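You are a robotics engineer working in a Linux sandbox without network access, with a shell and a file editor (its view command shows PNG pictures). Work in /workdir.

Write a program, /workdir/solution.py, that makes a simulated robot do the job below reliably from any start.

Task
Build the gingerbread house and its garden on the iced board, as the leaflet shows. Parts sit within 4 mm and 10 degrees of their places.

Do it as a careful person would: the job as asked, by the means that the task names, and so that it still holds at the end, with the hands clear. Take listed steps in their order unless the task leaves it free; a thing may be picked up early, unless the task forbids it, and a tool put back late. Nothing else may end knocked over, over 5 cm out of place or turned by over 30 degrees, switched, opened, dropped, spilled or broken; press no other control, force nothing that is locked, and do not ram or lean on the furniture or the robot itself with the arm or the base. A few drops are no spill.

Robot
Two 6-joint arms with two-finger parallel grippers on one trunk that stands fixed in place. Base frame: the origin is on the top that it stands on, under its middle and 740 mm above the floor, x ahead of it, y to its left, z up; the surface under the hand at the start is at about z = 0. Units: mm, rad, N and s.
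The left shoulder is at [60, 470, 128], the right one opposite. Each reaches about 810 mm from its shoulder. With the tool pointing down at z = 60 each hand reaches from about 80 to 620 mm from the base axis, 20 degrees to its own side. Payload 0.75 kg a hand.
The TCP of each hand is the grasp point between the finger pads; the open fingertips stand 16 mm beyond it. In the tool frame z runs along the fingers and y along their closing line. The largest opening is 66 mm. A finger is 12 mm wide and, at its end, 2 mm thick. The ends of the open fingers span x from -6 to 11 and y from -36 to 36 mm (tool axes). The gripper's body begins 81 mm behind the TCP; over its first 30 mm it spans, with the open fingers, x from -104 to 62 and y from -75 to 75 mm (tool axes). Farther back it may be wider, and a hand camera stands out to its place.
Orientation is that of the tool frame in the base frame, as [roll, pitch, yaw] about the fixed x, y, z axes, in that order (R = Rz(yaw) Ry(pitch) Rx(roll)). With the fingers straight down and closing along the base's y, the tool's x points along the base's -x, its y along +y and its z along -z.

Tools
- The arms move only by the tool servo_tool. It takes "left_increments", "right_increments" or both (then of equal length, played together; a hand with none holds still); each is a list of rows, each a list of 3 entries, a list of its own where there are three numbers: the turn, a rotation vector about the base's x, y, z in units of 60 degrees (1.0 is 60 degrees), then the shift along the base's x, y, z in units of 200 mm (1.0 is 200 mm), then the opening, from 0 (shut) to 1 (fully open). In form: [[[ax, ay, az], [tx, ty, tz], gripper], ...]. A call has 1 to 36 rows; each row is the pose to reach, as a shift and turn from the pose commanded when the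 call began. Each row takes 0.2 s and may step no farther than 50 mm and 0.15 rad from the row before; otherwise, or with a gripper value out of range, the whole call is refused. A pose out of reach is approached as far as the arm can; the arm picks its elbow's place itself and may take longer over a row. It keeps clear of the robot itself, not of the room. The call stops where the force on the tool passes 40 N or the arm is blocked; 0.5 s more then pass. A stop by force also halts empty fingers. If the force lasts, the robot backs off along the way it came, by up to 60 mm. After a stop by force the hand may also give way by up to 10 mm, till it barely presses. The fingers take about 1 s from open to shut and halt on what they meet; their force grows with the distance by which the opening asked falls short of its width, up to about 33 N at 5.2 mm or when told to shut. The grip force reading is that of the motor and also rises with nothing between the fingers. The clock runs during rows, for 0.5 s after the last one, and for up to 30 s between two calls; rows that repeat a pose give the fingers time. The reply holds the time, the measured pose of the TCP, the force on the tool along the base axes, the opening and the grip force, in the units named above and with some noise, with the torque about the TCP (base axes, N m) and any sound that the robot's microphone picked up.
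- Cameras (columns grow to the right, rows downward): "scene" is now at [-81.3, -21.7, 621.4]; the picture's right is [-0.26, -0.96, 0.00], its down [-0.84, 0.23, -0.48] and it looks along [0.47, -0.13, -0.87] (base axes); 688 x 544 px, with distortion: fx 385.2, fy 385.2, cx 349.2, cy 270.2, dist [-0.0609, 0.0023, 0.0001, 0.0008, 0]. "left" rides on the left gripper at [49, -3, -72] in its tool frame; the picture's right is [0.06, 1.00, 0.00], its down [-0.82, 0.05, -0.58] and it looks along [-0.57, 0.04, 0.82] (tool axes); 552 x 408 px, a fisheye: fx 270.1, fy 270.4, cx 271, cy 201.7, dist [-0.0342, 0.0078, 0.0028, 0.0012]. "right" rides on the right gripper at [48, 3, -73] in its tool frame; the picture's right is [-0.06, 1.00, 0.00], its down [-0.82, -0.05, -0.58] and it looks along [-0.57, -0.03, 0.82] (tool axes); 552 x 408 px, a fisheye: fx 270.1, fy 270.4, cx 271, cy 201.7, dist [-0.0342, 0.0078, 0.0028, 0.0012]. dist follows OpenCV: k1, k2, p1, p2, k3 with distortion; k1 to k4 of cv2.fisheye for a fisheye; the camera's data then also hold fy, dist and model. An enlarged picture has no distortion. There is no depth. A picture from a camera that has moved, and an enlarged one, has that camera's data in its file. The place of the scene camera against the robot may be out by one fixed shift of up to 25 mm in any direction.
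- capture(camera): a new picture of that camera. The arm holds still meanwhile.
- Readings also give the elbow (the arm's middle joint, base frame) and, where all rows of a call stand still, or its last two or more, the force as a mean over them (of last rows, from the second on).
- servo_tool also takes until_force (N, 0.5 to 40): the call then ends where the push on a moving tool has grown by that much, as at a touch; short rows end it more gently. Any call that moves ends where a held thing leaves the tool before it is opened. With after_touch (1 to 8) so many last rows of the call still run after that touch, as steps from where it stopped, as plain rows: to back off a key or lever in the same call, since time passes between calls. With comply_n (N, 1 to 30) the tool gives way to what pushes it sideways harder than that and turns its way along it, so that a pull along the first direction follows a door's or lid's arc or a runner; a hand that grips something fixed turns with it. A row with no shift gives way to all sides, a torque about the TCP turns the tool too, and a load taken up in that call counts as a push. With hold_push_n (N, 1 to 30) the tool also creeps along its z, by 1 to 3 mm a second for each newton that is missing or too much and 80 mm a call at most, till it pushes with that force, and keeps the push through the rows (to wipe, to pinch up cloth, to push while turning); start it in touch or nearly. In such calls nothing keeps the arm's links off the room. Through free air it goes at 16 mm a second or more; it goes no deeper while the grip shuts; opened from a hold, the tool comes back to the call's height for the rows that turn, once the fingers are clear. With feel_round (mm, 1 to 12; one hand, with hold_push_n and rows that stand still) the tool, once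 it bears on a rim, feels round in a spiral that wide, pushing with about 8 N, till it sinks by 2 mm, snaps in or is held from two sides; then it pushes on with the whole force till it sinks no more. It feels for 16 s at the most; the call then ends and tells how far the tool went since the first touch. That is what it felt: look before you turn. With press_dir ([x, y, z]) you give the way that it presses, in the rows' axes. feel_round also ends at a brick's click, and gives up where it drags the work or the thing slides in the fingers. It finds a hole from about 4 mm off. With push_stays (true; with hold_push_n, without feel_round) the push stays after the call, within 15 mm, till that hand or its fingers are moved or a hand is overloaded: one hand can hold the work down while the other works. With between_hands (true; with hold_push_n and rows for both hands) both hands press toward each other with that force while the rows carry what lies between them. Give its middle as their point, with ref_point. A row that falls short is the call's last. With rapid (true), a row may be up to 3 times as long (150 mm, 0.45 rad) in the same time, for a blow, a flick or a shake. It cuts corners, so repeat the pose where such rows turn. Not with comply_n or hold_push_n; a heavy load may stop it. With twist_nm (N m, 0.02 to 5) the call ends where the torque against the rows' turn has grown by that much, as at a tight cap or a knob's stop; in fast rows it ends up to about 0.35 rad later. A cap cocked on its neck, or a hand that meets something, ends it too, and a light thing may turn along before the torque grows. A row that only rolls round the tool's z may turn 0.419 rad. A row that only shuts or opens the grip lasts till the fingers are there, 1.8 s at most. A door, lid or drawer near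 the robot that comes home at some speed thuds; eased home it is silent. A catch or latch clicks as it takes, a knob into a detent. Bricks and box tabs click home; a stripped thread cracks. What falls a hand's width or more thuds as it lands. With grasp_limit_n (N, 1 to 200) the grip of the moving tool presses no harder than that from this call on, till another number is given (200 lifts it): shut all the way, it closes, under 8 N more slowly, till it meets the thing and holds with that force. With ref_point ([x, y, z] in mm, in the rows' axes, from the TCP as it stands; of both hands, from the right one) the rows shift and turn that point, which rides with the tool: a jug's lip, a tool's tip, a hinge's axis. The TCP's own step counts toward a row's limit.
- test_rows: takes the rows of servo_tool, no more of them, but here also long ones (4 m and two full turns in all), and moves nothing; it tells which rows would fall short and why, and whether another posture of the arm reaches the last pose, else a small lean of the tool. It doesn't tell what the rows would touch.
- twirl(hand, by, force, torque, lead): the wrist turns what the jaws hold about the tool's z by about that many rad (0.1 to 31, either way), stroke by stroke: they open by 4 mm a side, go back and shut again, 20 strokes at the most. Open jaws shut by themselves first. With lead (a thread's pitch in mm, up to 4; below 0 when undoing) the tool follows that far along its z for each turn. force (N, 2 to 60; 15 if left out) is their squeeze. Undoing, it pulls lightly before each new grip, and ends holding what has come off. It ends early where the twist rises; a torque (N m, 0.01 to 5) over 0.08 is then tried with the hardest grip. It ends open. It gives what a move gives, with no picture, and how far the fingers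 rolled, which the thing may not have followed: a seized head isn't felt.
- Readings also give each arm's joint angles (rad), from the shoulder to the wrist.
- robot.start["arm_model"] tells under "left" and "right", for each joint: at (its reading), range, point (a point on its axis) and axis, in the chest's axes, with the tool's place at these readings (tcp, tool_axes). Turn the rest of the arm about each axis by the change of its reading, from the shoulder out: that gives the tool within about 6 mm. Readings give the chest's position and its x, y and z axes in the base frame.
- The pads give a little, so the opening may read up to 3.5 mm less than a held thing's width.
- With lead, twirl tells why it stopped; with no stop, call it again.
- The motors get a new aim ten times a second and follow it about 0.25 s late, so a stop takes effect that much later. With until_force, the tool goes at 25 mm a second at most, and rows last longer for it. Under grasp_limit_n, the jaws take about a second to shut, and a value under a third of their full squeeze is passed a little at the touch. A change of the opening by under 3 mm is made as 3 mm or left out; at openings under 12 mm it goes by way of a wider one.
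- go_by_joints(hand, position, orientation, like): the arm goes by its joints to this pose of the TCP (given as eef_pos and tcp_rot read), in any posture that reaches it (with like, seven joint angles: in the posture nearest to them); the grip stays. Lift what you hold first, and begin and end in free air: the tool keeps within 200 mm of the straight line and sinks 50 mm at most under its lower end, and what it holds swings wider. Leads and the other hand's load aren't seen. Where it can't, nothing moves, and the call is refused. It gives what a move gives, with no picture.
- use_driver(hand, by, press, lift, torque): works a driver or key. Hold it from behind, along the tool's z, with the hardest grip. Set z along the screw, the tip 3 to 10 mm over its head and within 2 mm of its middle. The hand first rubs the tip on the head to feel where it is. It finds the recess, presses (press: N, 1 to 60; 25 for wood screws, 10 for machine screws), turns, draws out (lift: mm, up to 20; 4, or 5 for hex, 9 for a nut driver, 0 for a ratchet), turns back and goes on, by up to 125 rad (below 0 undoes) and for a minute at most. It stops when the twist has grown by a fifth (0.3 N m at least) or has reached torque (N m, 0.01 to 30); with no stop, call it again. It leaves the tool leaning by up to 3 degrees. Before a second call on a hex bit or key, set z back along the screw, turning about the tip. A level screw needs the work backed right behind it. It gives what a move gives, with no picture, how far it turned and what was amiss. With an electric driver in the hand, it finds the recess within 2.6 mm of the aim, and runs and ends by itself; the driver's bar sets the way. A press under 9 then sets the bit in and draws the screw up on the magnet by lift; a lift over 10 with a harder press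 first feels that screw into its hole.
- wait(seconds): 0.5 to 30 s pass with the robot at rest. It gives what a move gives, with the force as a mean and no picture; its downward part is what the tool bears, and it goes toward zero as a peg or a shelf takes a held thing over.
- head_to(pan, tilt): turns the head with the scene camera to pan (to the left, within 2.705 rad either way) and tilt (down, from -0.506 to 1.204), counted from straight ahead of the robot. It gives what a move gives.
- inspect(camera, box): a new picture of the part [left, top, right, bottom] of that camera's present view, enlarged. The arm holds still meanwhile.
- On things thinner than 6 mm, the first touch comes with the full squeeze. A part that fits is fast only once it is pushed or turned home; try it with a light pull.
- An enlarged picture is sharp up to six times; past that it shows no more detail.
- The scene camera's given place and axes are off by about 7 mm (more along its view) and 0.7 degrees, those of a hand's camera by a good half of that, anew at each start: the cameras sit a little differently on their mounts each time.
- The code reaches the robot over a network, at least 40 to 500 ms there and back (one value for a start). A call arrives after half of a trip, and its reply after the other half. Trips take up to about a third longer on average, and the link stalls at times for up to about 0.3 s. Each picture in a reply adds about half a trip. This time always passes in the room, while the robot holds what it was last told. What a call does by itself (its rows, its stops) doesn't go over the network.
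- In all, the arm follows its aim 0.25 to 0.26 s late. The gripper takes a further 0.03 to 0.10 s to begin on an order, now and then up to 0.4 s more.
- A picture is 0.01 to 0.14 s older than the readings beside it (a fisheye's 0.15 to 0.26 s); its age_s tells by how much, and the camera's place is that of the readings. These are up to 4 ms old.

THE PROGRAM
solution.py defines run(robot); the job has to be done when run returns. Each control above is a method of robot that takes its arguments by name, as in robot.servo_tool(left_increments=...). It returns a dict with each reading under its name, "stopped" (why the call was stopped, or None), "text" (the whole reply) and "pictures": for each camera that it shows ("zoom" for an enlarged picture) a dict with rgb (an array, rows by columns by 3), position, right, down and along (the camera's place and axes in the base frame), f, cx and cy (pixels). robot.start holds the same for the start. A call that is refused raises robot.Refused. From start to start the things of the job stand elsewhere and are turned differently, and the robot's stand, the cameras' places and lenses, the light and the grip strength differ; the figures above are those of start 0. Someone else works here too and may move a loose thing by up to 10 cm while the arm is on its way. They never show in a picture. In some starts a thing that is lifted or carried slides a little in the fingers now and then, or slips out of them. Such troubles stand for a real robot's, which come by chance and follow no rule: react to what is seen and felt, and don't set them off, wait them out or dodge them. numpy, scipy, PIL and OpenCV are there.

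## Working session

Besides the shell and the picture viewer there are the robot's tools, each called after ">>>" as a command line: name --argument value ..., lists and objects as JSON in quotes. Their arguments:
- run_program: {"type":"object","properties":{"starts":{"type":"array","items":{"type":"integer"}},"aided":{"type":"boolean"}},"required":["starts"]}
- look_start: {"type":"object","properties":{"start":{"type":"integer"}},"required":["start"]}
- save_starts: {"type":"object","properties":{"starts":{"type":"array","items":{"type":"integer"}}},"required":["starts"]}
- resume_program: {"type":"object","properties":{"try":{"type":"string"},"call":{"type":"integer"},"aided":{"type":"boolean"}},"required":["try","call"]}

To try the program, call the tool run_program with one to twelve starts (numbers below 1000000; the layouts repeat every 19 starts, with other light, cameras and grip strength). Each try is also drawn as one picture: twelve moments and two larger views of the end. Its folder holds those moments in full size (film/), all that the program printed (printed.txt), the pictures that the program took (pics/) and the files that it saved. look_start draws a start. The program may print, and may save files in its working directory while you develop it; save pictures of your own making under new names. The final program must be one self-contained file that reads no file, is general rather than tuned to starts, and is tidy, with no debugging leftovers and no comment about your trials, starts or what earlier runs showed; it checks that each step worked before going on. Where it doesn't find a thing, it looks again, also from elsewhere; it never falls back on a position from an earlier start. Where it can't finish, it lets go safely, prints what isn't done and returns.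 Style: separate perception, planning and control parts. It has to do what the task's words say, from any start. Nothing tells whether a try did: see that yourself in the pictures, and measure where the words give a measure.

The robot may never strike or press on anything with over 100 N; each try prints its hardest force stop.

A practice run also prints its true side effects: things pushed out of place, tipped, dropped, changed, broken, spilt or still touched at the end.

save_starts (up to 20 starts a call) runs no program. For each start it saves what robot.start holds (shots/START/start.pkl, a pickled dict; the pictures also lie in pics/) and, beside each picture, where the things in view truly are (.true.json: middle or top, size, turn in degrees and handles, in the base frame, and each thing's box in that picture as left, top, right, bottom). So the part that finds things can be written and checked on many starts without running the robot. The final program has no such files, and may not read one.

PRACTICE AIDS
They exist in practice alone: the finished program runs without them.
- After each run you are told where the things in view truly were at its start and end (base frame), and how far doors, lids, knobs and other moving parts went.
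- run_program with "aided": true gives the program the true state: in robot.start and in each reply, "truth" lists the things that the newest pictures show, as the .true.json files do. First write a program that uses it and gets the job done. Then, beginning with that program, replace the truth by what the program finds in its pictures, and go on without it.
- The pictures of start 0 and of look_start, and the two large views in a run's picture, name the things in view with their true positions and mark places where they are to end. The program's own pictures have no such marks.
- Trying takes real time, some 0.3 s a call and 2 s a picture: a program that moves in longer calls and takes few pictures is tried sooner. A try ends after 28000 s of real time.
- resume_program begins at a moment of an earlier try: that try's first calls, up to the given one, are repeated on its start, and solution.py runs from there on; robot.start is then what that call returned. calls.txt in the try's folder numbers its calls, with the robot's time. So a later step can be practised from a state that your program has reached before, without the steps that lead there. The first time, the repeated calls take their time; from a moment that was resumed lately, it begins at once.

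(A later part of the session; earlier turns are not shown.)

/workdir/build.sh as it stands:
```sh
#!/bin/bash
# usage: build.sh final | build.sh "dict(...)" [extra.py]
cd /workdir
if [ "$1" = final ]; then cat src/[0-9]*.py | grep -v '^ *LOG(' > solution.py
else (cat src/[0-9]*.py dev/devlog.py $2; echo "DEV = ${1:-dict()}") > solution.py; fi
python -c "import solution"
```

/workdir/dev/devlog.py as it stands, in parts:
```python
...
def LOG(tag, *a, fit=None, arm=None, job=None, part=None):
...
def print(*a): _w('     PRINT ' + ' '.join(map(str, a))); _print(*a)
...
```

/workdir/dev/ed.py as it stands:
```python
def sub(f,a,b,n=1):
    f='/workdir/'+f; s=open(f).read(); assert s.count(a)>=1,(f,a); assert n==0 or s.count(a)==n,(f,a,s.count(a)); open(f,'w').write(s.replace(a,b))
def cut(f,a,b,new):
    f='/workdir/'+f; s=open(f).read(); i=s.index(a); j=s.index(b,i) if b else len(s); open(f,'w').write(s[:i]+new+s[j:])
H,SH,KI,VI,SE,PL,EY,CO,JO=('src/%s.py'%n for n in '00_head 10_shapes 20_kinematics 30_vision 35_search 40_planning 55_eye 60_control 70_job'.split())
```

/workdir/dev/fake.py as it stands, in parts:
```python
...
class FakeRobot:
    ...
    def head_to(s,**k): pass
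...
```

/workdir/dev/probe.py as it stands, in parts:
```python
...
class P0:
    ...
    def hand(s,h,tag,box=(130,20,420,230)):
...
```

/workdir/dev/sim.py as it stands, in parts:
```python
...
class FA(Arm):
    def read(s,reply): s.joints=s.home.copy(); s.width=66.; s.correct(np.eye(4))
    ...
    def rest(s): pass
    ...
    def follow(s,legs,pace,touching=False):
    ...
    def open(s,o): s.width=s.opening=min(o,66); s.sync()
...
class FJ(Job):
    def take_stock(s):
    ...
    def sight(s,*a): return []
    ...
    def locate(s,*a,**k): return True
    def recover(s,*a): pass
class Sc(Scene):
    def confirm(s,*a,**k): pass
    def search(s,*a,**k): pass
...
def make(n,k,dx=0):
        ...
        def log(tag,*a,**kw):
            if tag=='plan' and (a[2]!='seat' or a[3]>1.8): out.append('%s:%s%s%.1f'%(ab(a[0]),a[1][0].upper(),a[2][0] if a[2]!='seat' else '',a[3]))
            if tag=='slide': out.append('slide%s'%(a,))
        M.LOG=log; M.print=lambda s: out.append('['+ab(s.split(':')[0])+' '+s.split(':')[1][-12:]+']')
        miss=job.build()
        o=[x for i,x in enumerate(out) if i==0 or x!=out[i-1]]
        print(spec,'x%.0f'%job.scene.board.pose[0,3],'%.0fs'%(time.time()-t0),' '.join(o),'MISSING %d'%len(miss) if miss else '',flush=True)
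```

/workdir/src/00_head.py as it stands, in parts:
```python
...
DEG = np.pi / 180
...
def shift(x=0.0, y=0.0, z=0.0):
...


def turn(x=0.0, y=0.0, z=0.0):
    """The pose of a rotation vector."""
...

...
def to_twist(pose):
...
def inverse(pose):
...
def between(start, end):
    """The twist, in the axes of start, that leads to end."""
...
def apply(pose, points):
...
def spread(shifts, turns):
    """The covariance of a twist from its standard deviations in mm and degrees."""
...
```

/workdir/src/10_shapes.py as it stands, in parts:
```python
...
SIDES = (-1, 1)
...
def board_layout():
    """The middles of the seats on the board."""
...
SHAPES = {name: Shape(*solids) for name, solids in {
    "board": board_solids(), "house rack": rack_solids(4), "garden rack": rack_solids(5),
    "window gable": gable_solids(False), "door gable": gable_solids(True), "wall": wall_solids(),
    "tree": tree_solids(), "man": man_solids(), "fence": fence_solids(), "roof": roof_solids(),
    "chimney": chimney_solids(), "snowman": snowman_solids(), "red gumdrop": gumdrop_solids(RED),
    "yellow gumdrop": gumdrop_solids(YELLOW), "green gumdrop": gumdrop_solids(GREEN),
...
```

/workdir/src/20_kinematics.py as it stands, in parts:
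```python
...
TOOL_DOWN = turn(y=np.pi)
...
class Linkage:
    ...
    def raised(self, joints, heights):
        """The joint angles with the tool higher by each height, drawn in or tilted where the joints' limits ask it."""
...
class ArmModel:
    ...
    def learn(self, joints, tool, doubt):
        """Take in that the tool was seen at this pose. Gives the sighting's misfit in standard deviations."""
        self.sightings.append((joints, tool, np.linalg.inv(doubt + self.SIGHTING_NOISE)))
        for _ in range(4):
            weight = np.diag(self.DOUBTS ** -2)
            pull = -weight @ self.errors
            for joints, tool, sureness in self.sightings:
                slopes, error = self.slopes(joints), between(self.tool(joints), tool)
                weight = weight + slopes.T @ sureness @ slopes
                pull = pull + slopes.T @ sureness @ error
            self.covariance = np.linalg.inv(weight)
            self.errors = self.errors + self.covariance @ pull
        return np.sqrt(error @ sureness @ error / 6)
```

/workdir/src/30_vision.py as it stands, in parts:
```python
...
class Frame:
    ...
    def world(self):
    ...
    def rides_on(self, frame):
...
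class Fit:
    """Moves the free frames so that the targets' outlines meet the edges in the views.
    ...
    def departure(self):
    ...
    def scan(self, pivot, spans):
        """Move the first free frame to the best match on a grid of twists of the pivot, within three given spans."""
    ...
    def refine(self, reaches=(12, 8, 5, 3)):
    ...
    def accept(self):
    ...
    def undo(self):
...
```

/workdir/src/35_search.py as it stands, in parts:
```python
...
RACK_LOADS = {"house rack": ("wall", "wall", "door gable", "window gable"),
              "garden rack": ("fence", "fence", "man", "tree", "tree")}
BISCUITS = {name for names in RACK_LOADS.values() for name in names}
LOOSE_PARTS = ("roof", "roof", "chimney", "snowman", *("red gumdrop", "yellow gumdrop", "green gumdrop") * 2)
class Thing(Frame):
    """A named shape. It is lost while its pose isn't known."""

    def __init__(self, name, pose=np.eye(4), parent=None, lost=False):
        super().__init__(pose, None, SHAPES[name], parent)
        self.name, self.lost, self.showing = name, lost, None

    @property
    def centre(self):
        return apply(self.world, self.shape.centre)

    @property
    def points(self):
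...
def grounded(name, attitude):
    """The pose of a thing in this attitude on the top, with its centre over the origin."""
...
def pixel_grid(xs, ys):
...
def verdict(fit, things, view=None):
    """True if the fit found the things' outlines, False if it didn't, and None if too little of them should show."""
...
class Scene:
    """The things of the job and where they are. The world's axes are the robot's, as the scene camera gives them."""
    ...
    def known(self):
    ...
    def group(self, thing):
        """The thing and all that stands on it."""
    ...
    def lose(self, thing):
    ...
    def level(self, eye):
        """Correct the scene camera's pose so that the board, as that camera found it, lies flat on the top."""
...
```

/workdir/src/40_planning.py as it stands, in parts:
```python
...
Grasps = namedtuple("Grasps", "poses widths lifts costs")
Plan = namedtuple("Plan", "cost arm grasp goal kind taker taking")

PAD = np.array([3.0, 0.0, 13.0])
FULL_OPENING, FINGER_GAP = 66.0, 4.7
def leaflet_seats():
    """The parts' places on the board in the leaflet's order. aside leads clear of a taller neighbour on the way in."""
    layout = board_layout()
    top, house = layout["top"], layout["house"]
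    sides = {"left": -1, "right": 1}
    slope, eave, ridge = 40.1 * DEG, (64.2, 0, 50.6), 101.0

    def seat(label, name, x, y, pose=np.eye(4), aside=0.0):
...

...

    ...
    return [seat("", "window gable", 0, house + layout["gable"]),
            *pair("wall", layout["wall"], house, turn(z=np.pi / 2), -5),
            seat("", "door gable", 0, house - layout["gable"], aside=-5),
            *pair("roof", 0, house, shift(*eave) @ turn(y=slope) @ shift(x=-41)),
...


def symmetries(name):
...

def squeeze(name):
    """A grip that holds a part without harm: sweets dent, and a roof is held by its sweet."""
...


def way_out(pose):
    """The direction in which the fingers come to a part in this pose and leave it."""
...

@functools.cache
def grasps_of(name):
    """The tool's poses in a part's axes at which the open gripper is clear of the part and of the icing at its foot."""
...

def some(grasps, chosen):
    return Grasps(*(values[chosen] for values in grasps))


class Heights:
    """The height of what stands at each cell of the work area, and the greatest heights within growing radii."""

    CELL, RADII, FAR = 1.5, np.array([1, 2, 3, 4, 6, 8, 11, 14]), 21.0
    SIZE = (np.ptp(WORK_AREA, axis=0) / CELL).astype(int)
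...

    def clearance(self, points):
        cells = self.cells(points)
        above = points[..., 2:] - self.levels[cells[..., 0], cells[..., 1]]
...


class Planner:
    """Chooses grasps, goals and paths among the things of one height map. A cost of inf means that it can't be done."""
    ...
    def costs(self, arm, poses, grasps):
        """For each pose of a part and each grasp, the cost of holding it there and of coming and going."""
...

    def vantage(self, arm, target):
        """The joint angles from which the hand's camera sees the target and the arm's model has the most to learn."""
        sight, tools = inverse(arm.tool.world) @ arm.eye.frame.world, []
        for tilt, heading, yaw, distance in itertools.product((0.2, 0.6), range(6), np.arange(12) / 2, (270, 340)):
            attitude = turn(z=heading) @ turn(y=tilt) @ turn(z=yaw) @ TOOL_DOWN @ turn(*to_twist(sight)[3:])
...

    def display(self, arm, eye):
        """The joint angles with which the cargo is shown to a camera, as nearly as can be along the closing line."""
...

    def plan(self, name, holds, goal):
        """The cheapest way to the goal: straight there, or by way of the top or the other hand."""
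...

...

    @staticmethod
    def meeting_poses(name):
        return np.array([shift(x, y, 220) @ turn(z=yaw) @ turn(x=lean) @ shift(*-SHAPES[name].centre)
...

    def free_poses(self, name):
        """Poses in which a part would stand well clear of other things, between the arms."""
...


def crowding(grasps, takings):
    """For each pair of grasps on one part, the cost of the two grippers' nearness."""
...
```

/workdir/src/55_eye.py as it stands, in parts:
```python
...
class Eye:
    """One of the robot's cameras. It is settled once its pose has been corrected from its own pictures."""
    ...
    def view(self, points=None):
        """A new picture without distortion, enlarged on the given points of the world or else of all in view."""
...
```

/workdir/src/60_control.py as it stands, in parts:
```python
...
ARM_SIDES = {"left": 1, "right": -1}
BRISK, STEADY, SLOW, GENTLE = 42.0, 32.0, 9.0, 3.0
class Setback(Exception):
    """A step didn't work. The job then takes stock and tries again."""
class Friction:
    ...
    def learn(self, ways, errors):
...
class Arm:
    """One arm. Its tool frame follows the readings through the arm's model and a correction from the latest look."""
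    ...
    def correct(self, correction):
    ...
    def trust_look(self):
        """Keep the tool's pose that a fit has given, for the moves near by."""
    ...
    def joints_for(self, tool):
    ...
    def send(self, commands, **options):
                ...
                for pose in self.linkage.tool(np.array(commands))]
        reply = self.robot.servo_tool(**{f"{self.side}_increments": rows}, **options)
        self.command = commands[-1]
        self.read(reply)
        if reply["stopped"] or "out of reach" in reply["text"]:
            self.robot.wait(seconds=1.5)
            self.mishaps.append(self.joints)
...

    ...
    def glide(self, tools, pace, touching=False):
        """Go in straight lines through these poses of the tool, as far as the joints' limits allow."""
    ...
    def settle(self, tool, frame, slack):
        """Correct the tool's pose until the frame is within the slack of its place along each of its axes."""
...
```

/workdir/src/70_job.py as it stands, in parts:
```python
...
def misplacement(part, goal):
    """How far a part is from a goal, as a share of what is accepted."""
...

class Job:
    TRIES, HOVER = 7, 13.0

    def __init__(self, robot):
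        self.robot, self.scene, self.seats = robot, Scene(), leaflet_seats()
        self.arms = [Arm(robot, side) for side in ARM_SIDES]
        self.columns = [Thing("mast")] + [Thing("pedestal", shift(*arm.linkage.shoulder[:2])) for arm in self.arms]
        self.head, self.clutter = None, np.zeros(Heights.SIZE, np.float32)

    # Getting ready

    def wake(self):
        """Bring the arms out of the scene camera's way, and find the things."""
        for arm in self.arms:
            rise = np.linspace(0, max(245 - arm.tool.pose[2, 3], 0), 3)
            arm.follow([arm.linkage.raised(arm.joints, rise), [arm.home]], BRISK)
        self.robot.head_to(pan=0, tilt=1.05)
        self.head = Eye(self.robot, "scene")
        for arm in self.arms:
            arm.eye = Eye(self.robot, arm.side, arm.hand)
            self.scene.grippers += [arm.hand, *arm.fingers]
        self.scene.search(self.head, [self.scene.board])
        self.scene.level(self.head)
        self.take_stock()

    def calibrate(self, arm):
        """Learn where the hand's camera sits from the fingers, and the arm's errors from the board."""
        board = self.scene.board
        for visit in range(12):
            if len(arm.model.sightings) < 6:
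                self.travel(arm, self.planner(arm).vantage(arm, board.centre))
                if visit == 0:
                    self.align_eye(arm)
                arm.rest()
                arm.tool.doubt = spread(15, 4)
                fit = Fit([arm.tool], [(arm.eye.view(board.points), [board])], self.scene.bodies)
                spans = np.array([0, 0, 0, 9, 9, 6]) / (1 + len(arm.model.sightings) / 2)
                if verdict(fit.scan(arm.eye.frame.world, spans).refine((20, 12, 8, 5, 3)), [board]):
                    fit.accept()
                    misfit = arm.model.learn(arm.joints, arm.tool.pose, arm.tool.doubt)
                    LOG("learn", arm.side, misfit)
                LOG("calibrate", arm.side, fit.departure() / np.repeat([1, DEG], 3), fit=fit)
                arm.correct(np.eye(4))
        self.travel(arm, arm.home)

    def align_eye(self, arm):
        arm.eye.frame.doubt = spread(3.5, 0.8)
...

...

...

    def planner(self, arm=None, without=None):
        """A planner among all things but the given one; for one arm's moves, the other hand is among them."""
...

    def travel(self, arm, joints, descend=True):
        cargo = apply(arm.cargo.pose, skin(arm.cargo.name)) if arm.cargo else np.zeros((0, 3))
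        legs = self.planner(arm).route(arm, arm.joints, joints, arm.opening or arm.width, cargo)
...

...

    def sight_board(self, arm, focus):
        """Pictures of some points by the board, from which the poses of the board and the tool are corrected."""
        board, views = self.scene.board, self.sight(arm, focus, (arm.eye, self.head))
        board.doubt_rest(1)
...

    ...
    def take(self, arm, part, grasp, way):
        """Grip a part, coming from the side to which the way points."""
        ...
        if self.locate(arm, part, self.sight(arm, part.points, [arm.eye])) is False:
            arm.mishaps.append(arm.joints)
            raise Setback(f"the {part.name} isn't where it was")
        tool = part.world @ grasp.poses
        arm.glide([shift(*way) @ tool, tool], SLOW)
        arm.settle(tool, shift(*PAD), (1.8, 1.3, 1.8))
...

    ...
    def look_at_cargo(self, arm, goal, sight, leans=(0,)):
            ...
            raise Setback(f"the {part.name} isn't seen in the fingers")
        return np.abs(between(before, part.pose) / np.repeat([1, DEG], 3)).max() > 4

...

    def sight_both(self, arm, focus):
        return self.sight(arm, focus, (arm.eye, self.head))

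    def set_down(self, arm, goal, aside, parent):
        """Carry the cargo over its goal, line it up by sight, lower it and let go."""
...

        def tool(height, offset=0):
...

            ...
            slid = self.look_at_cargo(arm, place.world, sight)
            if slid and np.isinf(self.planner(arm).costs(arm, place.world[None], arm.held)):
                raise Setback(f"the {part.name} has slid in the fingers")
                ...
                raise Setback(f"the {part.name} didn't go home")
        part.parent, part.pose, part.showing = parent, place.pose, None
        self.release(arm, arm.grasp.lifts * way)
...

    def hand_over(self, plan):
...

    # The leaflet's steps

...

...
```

```bash
cd /workdir; python - <<'E'
exec(open('dev/ed.py').read())
# ---- planning
sub(PL,'''Plan = namedtuple("Plan", "cost arm grasp goal kind taker taking")
''','''Plan = namedtuple("Plan", "cost arm grasp goal kind taker taking", defaults=[None] * 6)
''')
sub(PL,'''@functools.cache
def skin(name):''','''def board_handles(forward):
    """Poses in which the open fingertips push the board: inside the last gable's icing, or behind the far edge."""
    spot, opening = (shift(0, 72, board_layout()["top"] + 3), 50) if forward else (shift(0, 126, 6), FULL_OPENING)
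    poses = np.array([spot @ turn(x=tilt * DEG) @ turn(z=side * np.pi / 2) @ TOOL_DOWN @ shift(-3, 0, -16)
                      for tilt in np.arange(-40, 11, 5) for side in SIDES])
    return Grasps(poses, *(np.full(len(poses), value) for value in (opening - 2 * FINGER_GAP, 30, 0)))


@functools.cache
def skin(name):''')
sub(PL,'''def some(grasps, chosen):
    return Grasps(*(values[chosen] for values in grasps))
''','''def some(grasps, chosen):
    return Grasps(*(values[chosen] for values in grasps))


def cheapest(grasps, most=None):
    """The possible ones of the grasps, by rising cost."""
    return some(grasps, np.argsort(grasps.costs)[:np.isfinite(grasps.costs).sum()][:most])
''')
sub(PL,'''    def clearance(self, points):
        cells''','''    def is_bare(self, points, level):
        """Whether nothing stands within the radius of that level of the points."""
        cells = self.cells(points)
        return self.levels[cells[..., 0], cells[..., 1], level] < 1

    def clearance(self, points):
        cells''')
sub(PL,'def vantage(self, arm, target):','def vantage(self, arm, target, tilts=(0.2, 0.6)):')
sub(PL,'itertools.product((0.2, 0.6), range(6)','itertools.product(tilts, range(6)')
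cut(PL,'    def plan(self, name, holds, goal):','    @staticmethod\n    def meeting_poses','''    def direct(self, holds, goals, kind):
        """The cheapest way to carry a part straight to one of the goals."""
        best = Plan(np.inf)
        for arm, grasps in holds.items():
            grasps = cheapest(grasps)
            totals = grasps.costs + self.costs(arm, goals, grasps)
            if totals.min(initial=np.inf) < best.cost:
                pose, grasp = np.unravel_index(totals.argmin(), totals.shape)
                best = Plan(totals.min(), arm, some(grasps, grasp), goals[pose], kind)
        return best

    def plan(self, name, holds, goal):
        """The cheapest way to the goal: straight there, or by way of the top or the other hand, twice if need be."""
        goals, grasps = goal @ symmetries(name), grasps_of(name)
        best = self.direct(holds, goals, "seat")
        if best.cost < self.DETOUR + 0.5:
            return best
        takings = {arm: grasps._replace(costs=grasps.costs + self.costs(arm, goals[:2], grasps).min(0))
                   for arm in self.arms}
        best = min(best, *self.detours(name, holds, takings), key=lambda plan: plan.cost)
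        if best.arm or name not in BISCUITS:
            return best
        for arm, last in zip(self.arms[::-1], [cheapest(options, 30) for options in takings.values()]):
            onward = (crowding(last, grasps).T + last.costs).min(1, initial=np.inf)
            takings[arm] = grasps._replace(costs=grasps.costs + onward + self.DETOUR)
        return min(self.detours(name, holds, takings), key=lambda plan: plan.cost)

    def detours(self, name, holds, takings):
        """For each pair of arms, the cheapest change of grasp: in the air for a biscuit, and else on the top."""
        in_air = name in BISCUITS
        poses, plans = self.meeting_poses(name) if in_air else self.free_poses(name), [Plan(np.inf)]
        for arm, taker in itertools.product(holds, takings):
            first, second = cheapest(holds[arm], 100), cheapest(takings[taker], 100)
            if len(poses) and len(first.poses) and len(second.poses) and not (in_air and arm is taker):
                totals = ((first.costs + self.costs(arm, poses, first))[:, :, None] + self.DETOUR
                          + (second.costs + self.costs(taker, poses, second))[:, None])
                totals += crowding(first, second) if in_air else 0
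                pose, grasp, taking = np.unravel_index(totals.argmin(), totals.shape)
                plans.append(Plan(totals.min(), arm, some(first, grasp), poses[pose], "hand" if in_air else "top",
                                  taker, some(second, taking)))
        return plans

''')
cut(PL,'    def free_poses(self, name):','def crowding','''    def free_poses(self, name, attitude=np.eye(4)):
        """Poses in which a part would rest well clear of other things, between the arms."""
        places = pixel_grid(np.arange(110, 520, 30), np.arange(-390, 391, 30)).reshape(-1, 2)
        disc = pixel_grid(*[np.linspace(-1, 1, 9)] * 2).reshape(-1, 2)
        disc = (SHAPES[name].radius - 3) * disc[np.linalg.norm(disc, axis=1) <= 1]
        places = places[self.heights.is_bare(places[:, None] + disc, -2).all(1)]
        places = places[np.argsort(np.linalg.norm((places - (240, 0)) * (0.6, 1), axis=1))[:24]]
        return np.array([shift(*place) @ turn(z=yaw) @ grounded(name, attitude)
                         for place in places for yaw in np.arange(12) * np.pi / 6]).reshape(-1, 4, 4)


''')
sub(PL,"turn(z=np.pi / 2), -5),","turn(z=np.pi / 2), -5),")
sub(PL,'house - layout["gable"], aside=-5)','house - layout["gable"], aside=-8)')
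# ---- control
sub(CO,'''        reply = self.robot.servo_tool(**{f"{self.side}_increments": rows}, **options)
''','''        try:
            reply = self.robot.servo_tool(**{f"{self.side}_increments": rows}, **options)
        except self.robot.Refused as refusal:
            raise Setback(f"a move of the {self.side} arm was refused") from refusal
''')
# ---- search
sub(SE,'''        self.name, self.lost, self.showing = name, lost, None''','''        self.name, self.lost, self.showing, self.source = name, lost, None, None''')
sub(SE,'''    """A named shape. It is lost while its pose isn't known."""''','''    """A named shape. It is lost while its pose isn't known.

    showing is how well it last agreed with the scene camera's picture, and source is the pose that it was taken from.
    """''')
# ---- job
cut(JO,'class Job:','    def align_eye','''class Job:
    TRIES, HOVER = 10, 13.0

    def __init__(self, robot):
        self.robot, self.scene, self.seats = robot, Scene(), leaflet_seats()
        self.arms = [Arm(robot, side) for side in ARM_SIDES]
        self.columns = [Thing("mast")] + [Thing("pedestal", shift(*arm.linkage.shoulder[:2])) for arm in self.arms]
        self.head, self.clutter = None, np.zeros(Heights.SIZE, np.float32)
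        self.tries = dict.fromkeys((seat.label for seat in self.seats), 0)

    # Getting ready

    def wake(self):
        """Bring the arms out of the scene camera's way, find the things, and learn the arms' errors."""
        for arm in self.arms:
            rise = np.linspace(0, max(245 - arm.tool.pose[2, 3], 0), 3)
            with contextlib.suppress(Setback):
                arm.follow([arm.linkage.raised(arm.joints, rise), [arm.home]], BRISK)
            arm.eye = Eye(self.robot, arm.side, arm.hand)
            self.scene.grippers += [arm.hand, *arm.fingers]
        for pan, tilt in ((0, 1.05), (0, 1.15), (-0.3, 1.05), (0.3, 1.05), (0, 0.9)):
            if self.scene.board.lost:
                self.robot.head_to(pan=pan, tilt=tilt)
                self.head = Eye(self.robot, "scene")
                self.scene.search(self.head, [self.scene.board])
        if self.scene.board.lost:
            raise Setback("the board isn't to be seen")
        self.scene.level(self.head)
        self.take_stock()
        for arm in self.arms:
            self.calibrate(arm)

    def calibrate(self, arm):
        """Learn where the hand's camera sits from the fingers, and the arm's errors from the board."""
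        for _ in range(14):
            if len(arm.model.sightings) < 6:
                with contextlib.suppress(Setback):
                    self.travel(arm, self.planner(arm).vantage(arm, self.scene.board.centre))
                    if not arm.eye.settled:
                        self.align_eye(arm)
                    if not self.take_bearings(arm):
                        self.take_stock()
        self.take_stock()
        if len(arm.model.sightings) < 3:
            raise Setback(f"the {arm.side} hand's camera doesn't find the board")

    def take_bearings(self, arm):
        """Let the arm's model learn from a picture of the board. Tells whether the board was seen."""
        arm.rest()
        board, arm.tool.doubt = self.scene.board, spread(15, 4)
        fit = Fit([arm.tool], [(arm.eye.view(board.points), [board])], self.scene.bodies)
        spans = np.array([0, 0, 0, 9, 9, 6]) / (1 + len(arm.model.sightings) / 2)
        seen = verdict(fit.scan(arm.eye.frame.world, spans).refine((20, 12, 8, 5, 3)), [board])
        if seen:
            fit.accept()
            arm.model.learn(arm.joints, arm.tool.pose, arm.tool.doubt)
        LOG("calibrate", arm.side, seen, fit.departure() / np.repeat([1, DEG], 3), fit=fit)
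        arm.correct(np.eye(4))
        return seen

''')
sub(JO,'''                fit.accept()
            else:
                fit.undo()
            LOG("align"''','''                fit.accept()
                arm.eye.settled = True
            else:
                fit.undo()
            LOG("align"''')
sub(KI,'''Take in that the tool was seen at this pose. Gives the sighting's misfit in standard deviations.''','Take in that the tool was seen at this pose.')
sub(KI,'''        return np.sqrt(error @ sureness @ error / 6)
''','')
cut(JO,'    def planner(self','        cargo = apply(arm.cargo.pose','''    def hunt(self, name):
        """Search for the lost parts of a name, standing or fallen: with the scene camera, then with the hands' own."""
        parts, board = [part for part in self.scene.things if part.name == name and part.lost], self.scene.board
        around = apply(board.world, [(0, 160, 0), (-210, 110, 0), (210, 110, 0), (0, -60, 0)])
        targets = [part.source[:3, 3] for part in parts if part.source is not None] + list(around)
        self.scene.search(self.head, parts, fallen=True)
        for target in targets:
            arm = min(self.arms, key=lambda arm: np.linalg.norm(arm.linkage.shoulder - target))
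            if all(part.lost for part in parts):
                with contextlib.suppress(Setback):
                    self.travel(arm, self.planner(arm).vantage(arm, target, (0.1, 0.3)))
                    arm.rest()
                    arm.correct(np.eye(4))
                    for fallen in (False, True):
                        self.scene.search(arm.eye, parts, fallen)
                self.take_stock()

    def planner(self, arm=None, without=None, planned=()):
        """A planner among the planned and known things but one; for one arm's moves, the other hand is among them."""
        bodies = [*self.columns, *planned, *(self.scene.bodies if arm else self.scene.known)]
        bodies = [body for body in bodies if body is not without and not (arm and body.rides_on(arm.tool))]
        return Planner(Heights(self.clutter, bodies), self.arms)

    def travel(self, arm, joints, descend=True):
        if joints is None:
            raise Setback("the place is out of reach")
''')
sub(JO,'''        board, views = self.scene.board, self.sight(arm, focus, (arm.eye, self.head))''','''        board, views = self.scene.board, self.sight_both(arm, focus)''')
sub(JO,'''    def sight_both(self, arm, focus):
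        return self.sight(arm, focus, (arm.eye, self.head))

''','')
sub(JO,'''    def sight_board(self''','''    def sight_both(self, arm, focus):
        return self.sight(arm, focus, (arm.eye, self.head))

    def sight_board(self''')
sub(JO,'''            arm.mishaps.append(arm.joints)
            raise Setback(f"the {part.name} isn't where it was")''','''            arm.mishaps.append(arm.joints)
            if part.showing is None and part.parent is None:
                self.scene.lose(part)
            raise Setback(f"the {part.name} isn't where it was")''')
sub(JO,'''        return np.abs(between(before, part.pose) / np.repeat([1, DEG], 3)).max() > 4''','''        return np.abs(between(before, part.pose) / np.repeat([1, DEG], 3)).max() > 3''')
sub(JO,'''            if slid and np.isinf(self.planner(arm).costs(arm, place.world[None], arm.held)):''','''            if slid and (part.name in BISCUITS or np.isinf(self.planner(arm).costs(arm, place.world[None], arm.held))):''')
sub(JO,"part.parent, part.pose, part.showing = parent, place.pose, None","part.parent, part.pose, part.showing = parent, place.pose, np.inf")
cut(JO,"    # The leaflet's steps",None,'''    def carry_out(self, part, plan, aside=np.zeros(3)):
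        if not plan.arm:
            raise Setback(f"the {part.name} can't be brought there")
        arm, board = plan.arm, self.scene.board
        LOG("plan", part.name, arm.side, plan.kind, plan.cost, to_twist(plan.grasp.poses), plan.grasp.lifts)
        if not arm.cargo:
            part.source = part.world
            self.scene.confirm(self.head, part)
            if part.lost:
                raise Setback(f"the {part.name} has moved")
            way = way_out(part.world)
            self.take(arm, part, plan.grasp, plan.grasp.lifts * way)
            arm.glide([shift(*20 * way) @ arm.tool.pose], SLOW)
        if plan.kind == "hand":
            self.hand_over(plan)
        else:
            self.set_down(arm, plan.goal, board.pose[:3, :3] @ aside, board if plan.kind == "seat" else None)

    def holds(self, part, planner):
        """The ways in which each arm holds a part or could take it."""
        return {arm: arm.held for arm in self.arms if arm.cargo is part} or planner.holds(part)

    def cargo(self):
        return [arm.cargo for arm in self.arms if arm.cargo]

    def attempt(self, label, action, *arguments):
        """Try an action, after a look at whatever is still in a hand, and take stock."""
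        LOG("step", label, job=self)
        try:
            for arm in self.arms:
                if arm.cargo:
                    self.display(arm)
            action(*arguments)
        except Setback as setback:
            print(f"{label}: {setback}")
        self.take_stock()

    def stow(self, part, planned=()):
        """Put a part out of the way: a biscuit back where it came from, and else on a free place."""
        planner = self.planner(without=part, planned=planned)
        goals = part.source @ symmetries(part.name) if part.name in BISCUITS else planner.free_poses(part.name)
        plan = planner.direct(self.holds(part, planner), goals, "top")
        if not plan.arm and part in self.cargo():
            goals = planner.free_poses(part.name, TOOL_DOWN @ part.pose)
            plan = planner.direct(self.holds(part, planner), goals, "top")
        self.carry_out(part, plan)

    # Bringing the board within reach

    def preview(self, distance):
        """The board, this far forward, with the tall parts on it."""
        board = Thing("board", self.scene.board.pose @ shift(y=distance))
        return [board] + [Thing(seat.name, seat.pose, board) for seat in self.seats if not is_low(seat.name)]

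    def awkwardness(self, distance):
        """The greatest cost of reaching a low seat beside the house, with the board this far forward."""
        planned = self.preview(distance)
        planner = Planner(Heights(self.clutter, self.columns + planned), self.arms)
        return max(planner.direct({arm: grasps_of(seat.name) for arm in self.arms},
                                  planned[0].pose @ seat.pose @ symmetries(seat.name)[:2], "seat").cost
                   for seat in self.seats if is_low(seat.name))

    def advance(self):
        """How far the board has to go forward, short of racks and clutter, for all of its seats to be in reach."""
        best = self.awkwardness(0), 0
        if best[0] > 2.5:
            racks = Heights(self.clutter, [thing for thing in self.scene.known if thing.name in RACK_LOADS])
            for distance in range(20, 181, 20):
                lead = apply(self.scene.board.pose, [(x, 115 + distance, 0) for x in np.linspace(-132, 132, 45)])
                if best[0] < 0.9 or not racks.is_bare(lead, 1).all():
                    break
                best = min(best, (self.awkwardness(distance), distance))
        return best[1]

    def make_way(self, distance):
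        """Clear a part out of the board's way or, with none left there, push the board."""
        planned = self.preview(distance)
        gaps = {part: planned[0].shape.clearance(apply(inverse(planned[0].pose), part.points)).min()
                for part in self.scene.known if part.name in LOOSE_PARTS}
        ahead = [part for part, gap in gaps.items() if gap < 8 or (gap < 45 and self.is_behind(part))]
        if self.cargo() + ahead:
            self.stow((self.cargo() + ahead)[0], planned + self.preview(distance + 45)[:1])
        else:
            self.push_board(distance)

    def is_behind(self, part):
        across, along, _ = apply(inverse(self.scene.board.pose), part.centre)
        return abs(across) < 120 and along > 0

    def push_board(self, distance):
        """Slide the board along its length with the open fingertips."""
        board, handles, lead = self.scene.board, board_handles(distance > 0), np.sign(distance) * 5
        goal, bare = board.pose @ shift(y=distance), Planner(Heights(self.clutter, self.columns), self.arms)
        plan = self.planner().direct({arm: handles._replace(costs=bare.costs(arm, goal[None], handles)[0])
                                      for arm in self.arms}, board.pose[None], "push")
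        if not plan.arm:
            raise Setback("the board can't be pushed")
        arm, handle, rise = plan.arm, plan.grasp.poses, shift(z=plan.grasp.lifts)
        arm.opening = plan.grasp.widths + 2 * FINGER_GAP
        self.travel(arm, arm.joints_for(rise @ board.pose @ handle))
        self.sight_board(arm, apply(board.pose @ handle, [(0, -50, 16), (0, 50, 16)]))
        arm.trust_look()
        arm.glide([rise @ board.pose @ handle, board.pose @ handle], SLOW)
        arm.settle(board.pose @ handle, shift(*PAD), (2, 2, 1.5))
        arm.glide([goal @ shift(y=lead) @ handle, goal @ handle], 2 * GENTLE, touching=True)
        arm.glide([rise @ goal @ handle], SLOW)
        LOG("slide", distance)
        board.pose, board.showing = goal, np.inf

    # The leaflet's steps

    def goal_of(self, seat):
        return self.scene.board.world @ seat.pose

    def filler(self, seat, slack=1):
        """The part that sits in a seat, if one does."""
        return next((part for part in self.scene.known if part.name == seat.name and part not in self.cargo()
                     and misplacement(part, self.goal_of(seat)) < slack), None)

    def next_seat(self):
        """The first empty seat, or the first for the part in a hand. A part that won't sit any better is let be."""
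        names = [part.name for part in self.cargo()]
        return next((seat for seat in self.seats if seat.name in (names or [seat.name])
                     and not self.filler(seat, 1 if self.tries[seat.label] < 4 else 2)), None)

    def spare_parts(self, seat):
        """The parts that could fill a seat. One that is in a hand or in the seat's way is the only choice."""
        seated = [self.filler(other, 2) for other in self.seats if other is not seat]
        parts = [part for part in self.scene.known if part.name == seat.name and part not in seated]
        place = apply(self.goal_of(seat), SHAPES[seat.name].centre)
        return self.cargo() or [part for part in parts if np.linalg.norm(part.centre - place) < 18] or parts

    def fill(self, seat):
        """Bring a part to a seat, or a stage nearer to it."""
        if self.scene.board.lost:
            raise Setback("the board isn't to be seen")
        if not self.spare_parts(seat):
            self.hunt(seat.name)
        options = []
        for part in self.spare_parts(seat):
            planner = self.planner(without=part)
            options.append((part, planner.plan(seat.name, self.holds(part, planner), self.goal_of(seat))))
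        if not options:
            raise Setback(f"no {seat.name} is to be seen")
        self.carry_out(*min(options, key=lambda option: option[1].cost), seat.aside)

    def build(self):
        """Fill the seats in their order, until all are filled or one has had all of its tries."""
        while (seat := self.next_seat()) and self.tries[seat.label] < self.TRIES:
            self.tries[seat.label] += 1
            self.attempt(seat.label, self.fill, seat)

    def check_work(self):
        """Look closely at all that is on the board."""
        for thing in self.scene.group(self.scene.board):
            thing.showing = np.inf
        self.take_stock()

    def let_go(self):
        """Put down whatever is still in a hand."""
        for _ in range(3):
            for part in self.cargo():
                self.attempt(part.name, self.stow, part)

    def do(self):
        self.wake()
        for _ in range(self.TRIES):
            if not self.scene.board.lost and (distance := self.advance()):
                self.attempt("board", self.make_way, distance)
            else:
                break
        self.build()
        self.check_work()
        self.build()
        self.let_go()

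    def report(self):
        missing = [seat.label for seat in self.seats if not self.filler(seat)]
        print("Not done: " + ", ".join(missing) if missing else "The house and its garden are built.")


def run(robot):
    job = Job(robot)
    try:
        job.do()
    except Setback as setback:
        print(f"Can't begin: {setback}")
    job.report()
''')
sub(PL,'''def squeeze(name):''','''def is_low(name):
    return name == "fence" or name.endswith("gumdrop")


def squeeze(name):''')
E
cd dev; python - <<'E'
s=open('sim.py').read()
s=s.replace("    def recover(s,*a): pass","    def wake(s): pass")
s=s.replace("        miss=job.build()\n","        job.do(); miss=[s for s in job.seats if not job.filler(s)]\n")
s=s.replace("if tag=='slide': out.append('slide%s'%(a,))","if tag=='slide': out.append('slide%.0f'%a)")
open('sim.py','w').write(s)
E
export OMP_NUM_THREADS=1; (python sim.py 2:3 2:12 2:1 14:1 > /tmp/a.txt 2>&1 &); python sim.py 9:3 9:1 9:12 0:1 > /tmp/b.txt 2>&1; sleep 10; cat /tmp/a.txt /tmp/b.txt
```

```text
2:3 x194 43s [b rought there] r:Lt2.5 [lrg rought there] MISSING 8
2:12 x194 45s [b rought there] r:Lt2.4 m:Rh3.9 [lrg rought there] MISSING 8
2:1 x194 39s [b rought there] r:Lt2.5 [lrg rought there] MISSING 8
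14:1 x313 23s r:Lt2.2 
9:3 x209 49s [b rought there] w:Lh3.7 m:Rh3.6 [lrg rought there] MISSING 8
9:1 x209 46s [b rought there] w:Lh3.7 m:Rh3.6 [lrg rought there] MISSING 8
9:12 x209 50s [b rought there] w:Lh3.9 m:Rh3.4 [lrg rought there] MISSING 8
0:1 x342 22s rg:R2.0 
```

```bash
cd /workdir/dev; cat > t28.py <<'E'
from sim import *
np.set_printoptions(precision=2)
n,k=map(int,sys.argv[1].split(':')); job=make(n,k)
print([round(job.awkwardness(d),1) for d in range(0,181,20)]); d=job.advance(); print(d)
planned=job.preview(d)
for p in job.scene.known:
    if p.name in LOOSE_PARTS:
        gap=planned[0].shape.clearance(apply(inverse(planned[0].pose), p.points)).min()
        if gap<45:
            P=job.planner(without=p,planned=planned); Q=job.planner(without=p)
            print(p.name,p.centre.round(),round(gap),job.is_behind(p),[g.costs.min() for g in P.holds(p).values()],[g.costs.min() for g in Q.holds(p).values()])
E
export OMP_NUM_THREADS=1; python t28.py 2:3; python t28.py 9:3
```

```text
[inf, inf, inf, inf, np.float64(1.6), np.float64(0.8), np.float64(0.4), np.float64(0.2), np.float64(0.2), np.float64(0.2)]
100
snowman [ 436. -206.   24.] 18 True [np.float64(inf), np.float64(0.08772266380224703)] [np.float64(inf), np.float64(1.6631552403639194e-08)]
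red gumdrop [ 181. -319.    8.] 34 False [np.float64(inf), np.float64(3.7244851649556524e-10)] [np.float64(inf), np.float64(3.7244851649556524e-10)]
yellow gumdrop [ 351. -172.    8.] -3 True [np.float64(inf), np.float64(inf)] [np.float64(0.22703559287859604), np.float64(6.55949739041919e-10)]
red gumdrop [422. -58.   8.] 0 True [np.float64(inf), np.float64(inf)] [np.float64(0.08773967223963441), np.float64(2.925041320410094e-10)]
[inf, inf, inf, inf, inf, np.float64(1.7), np.float64(0.6), np.float64(0.3), np.float64(0.2), np.float64(0.2)]
120
roof [240. 159.  10.] 24 False [np.float64(1.1601499788112839e-06), np.float64(0.24275347273385164)] [np.float64(1.1601499788112839e-06), np.float64(0.1837059487117113)]
snowman [432. -24.  24.] -2 True [np.float64(inf), np.float64(inf)] [np.float64(0.022509218093945606), np.float64(0.021867334519904313)]
green gumdrop [ 222. -222.    8.] 34 False [np.float64(inf), np.float64(2.708621105307493e-10)] [np.float64(inf), np.float64(2.708621105307493e-10)]
red gumdrop [354.  26.   8.] -3 True [np.float64(inf), np.float64(inf)] [np.float64(2.4914681430101397e-10), np.float64(2.4914681430101397e-10)]
yellow gumdrop [384. -21.   8.] -3 True [np.float64(inf), np.float64(inf)] [np.float64(0.021931428714961034), np.float64(2.772426732646259e-11)]
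```

```bash
cd /workdir; python - <<'E'
exec(open('dev/ed.py').read())
cut(JO,'        planner = self.planner(without=part, planned=planned)','        self.carry_out(part, plan)\n\n    # Bringing','''        holds, planner = self.holds(part, self.planner(without=part)), self.planner(without=part, planned=planned)
        goals = part.source @ symmetries(part.name) if part.name in BISCUITS else planner.free_poses(part.name)
        plan = planner.direct(holds, goals, "top")
        if not plan.arm and part in self.cargo():
            plan = planner.direct(holds, planner.free_poses(part.name, TOOL_DOWN @ part.pose), "top")
''')
cut(JO,'        planned = self.preview(distance)\n        gaps','    def push_board','''        def is_ahead(part):
            across, along, _ = apply(inverse(self.scene.board.pose), part.points).T
            return ((np.abs(across) < 140) & (along > 0) & (along < distance + 160)).any()

        ahead = self.cargo() or [part for part in self.scene.known if part.name in LOOSE_PARTS and is_ahead(part)]
        if ahead:
            self.stow(ahead[0], self.preview(distance) + self.preview(distance + 60)[:1])
        else:
            self.push_board(distance)

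''')
E
cd dev; export OMP_NUM_THREADS=1; (python sim.py 2:3 2:12 2:1  > /tmp/a.txt 2>&1 &); python sim.py 9:3 9:1 9:12  > /tmp/b.txt 2>&1; sleep 10; cat /tmp/a.txt /tmp/b.txt
```

```text
2:3 x294 37s s:Rt0.0 yg:Rt0.0 rg:Rt0.0 slide100 gg:R2.1 
2:12 x314 25s s:Rt0.0 yg:Rt0.0 rg:Rt0.0 slide120 c:Lt2.2 gg:R2.2 
2:1 x294 17s s:Rt0.0 yg:Rt0.0 rg:Rt0.0 slide100 gg:R2.1 
9:3 x329 43s s:Rt0.0 rg:Lt0.0 yg:Rt0.0 slide120 t:Rh3.2 rg:L1.9 
9:1 x329 26s s:Rt0.0 rg:Lt0.0 yg:Rt0.0 slide120 w:R3.2 t:Rh3.2 rg:Lt2.7 
9:12 x349 21s s:Rt0.0 rg:Lt0.0 yg:Rt0.0 slide140 t:Rh3.2 
```

```bash
cd /workdir; ./build.sh "dict()"; df -h /workdir | tail -1; free -m | head -2; du -sh runs
```

```text
/dev/vda        252G  5.1G   77G   7% /
               total        used        free      shared  buff/cache   available
Mem:            3984         391        3267          13         556        3593
3.6G	runs
```

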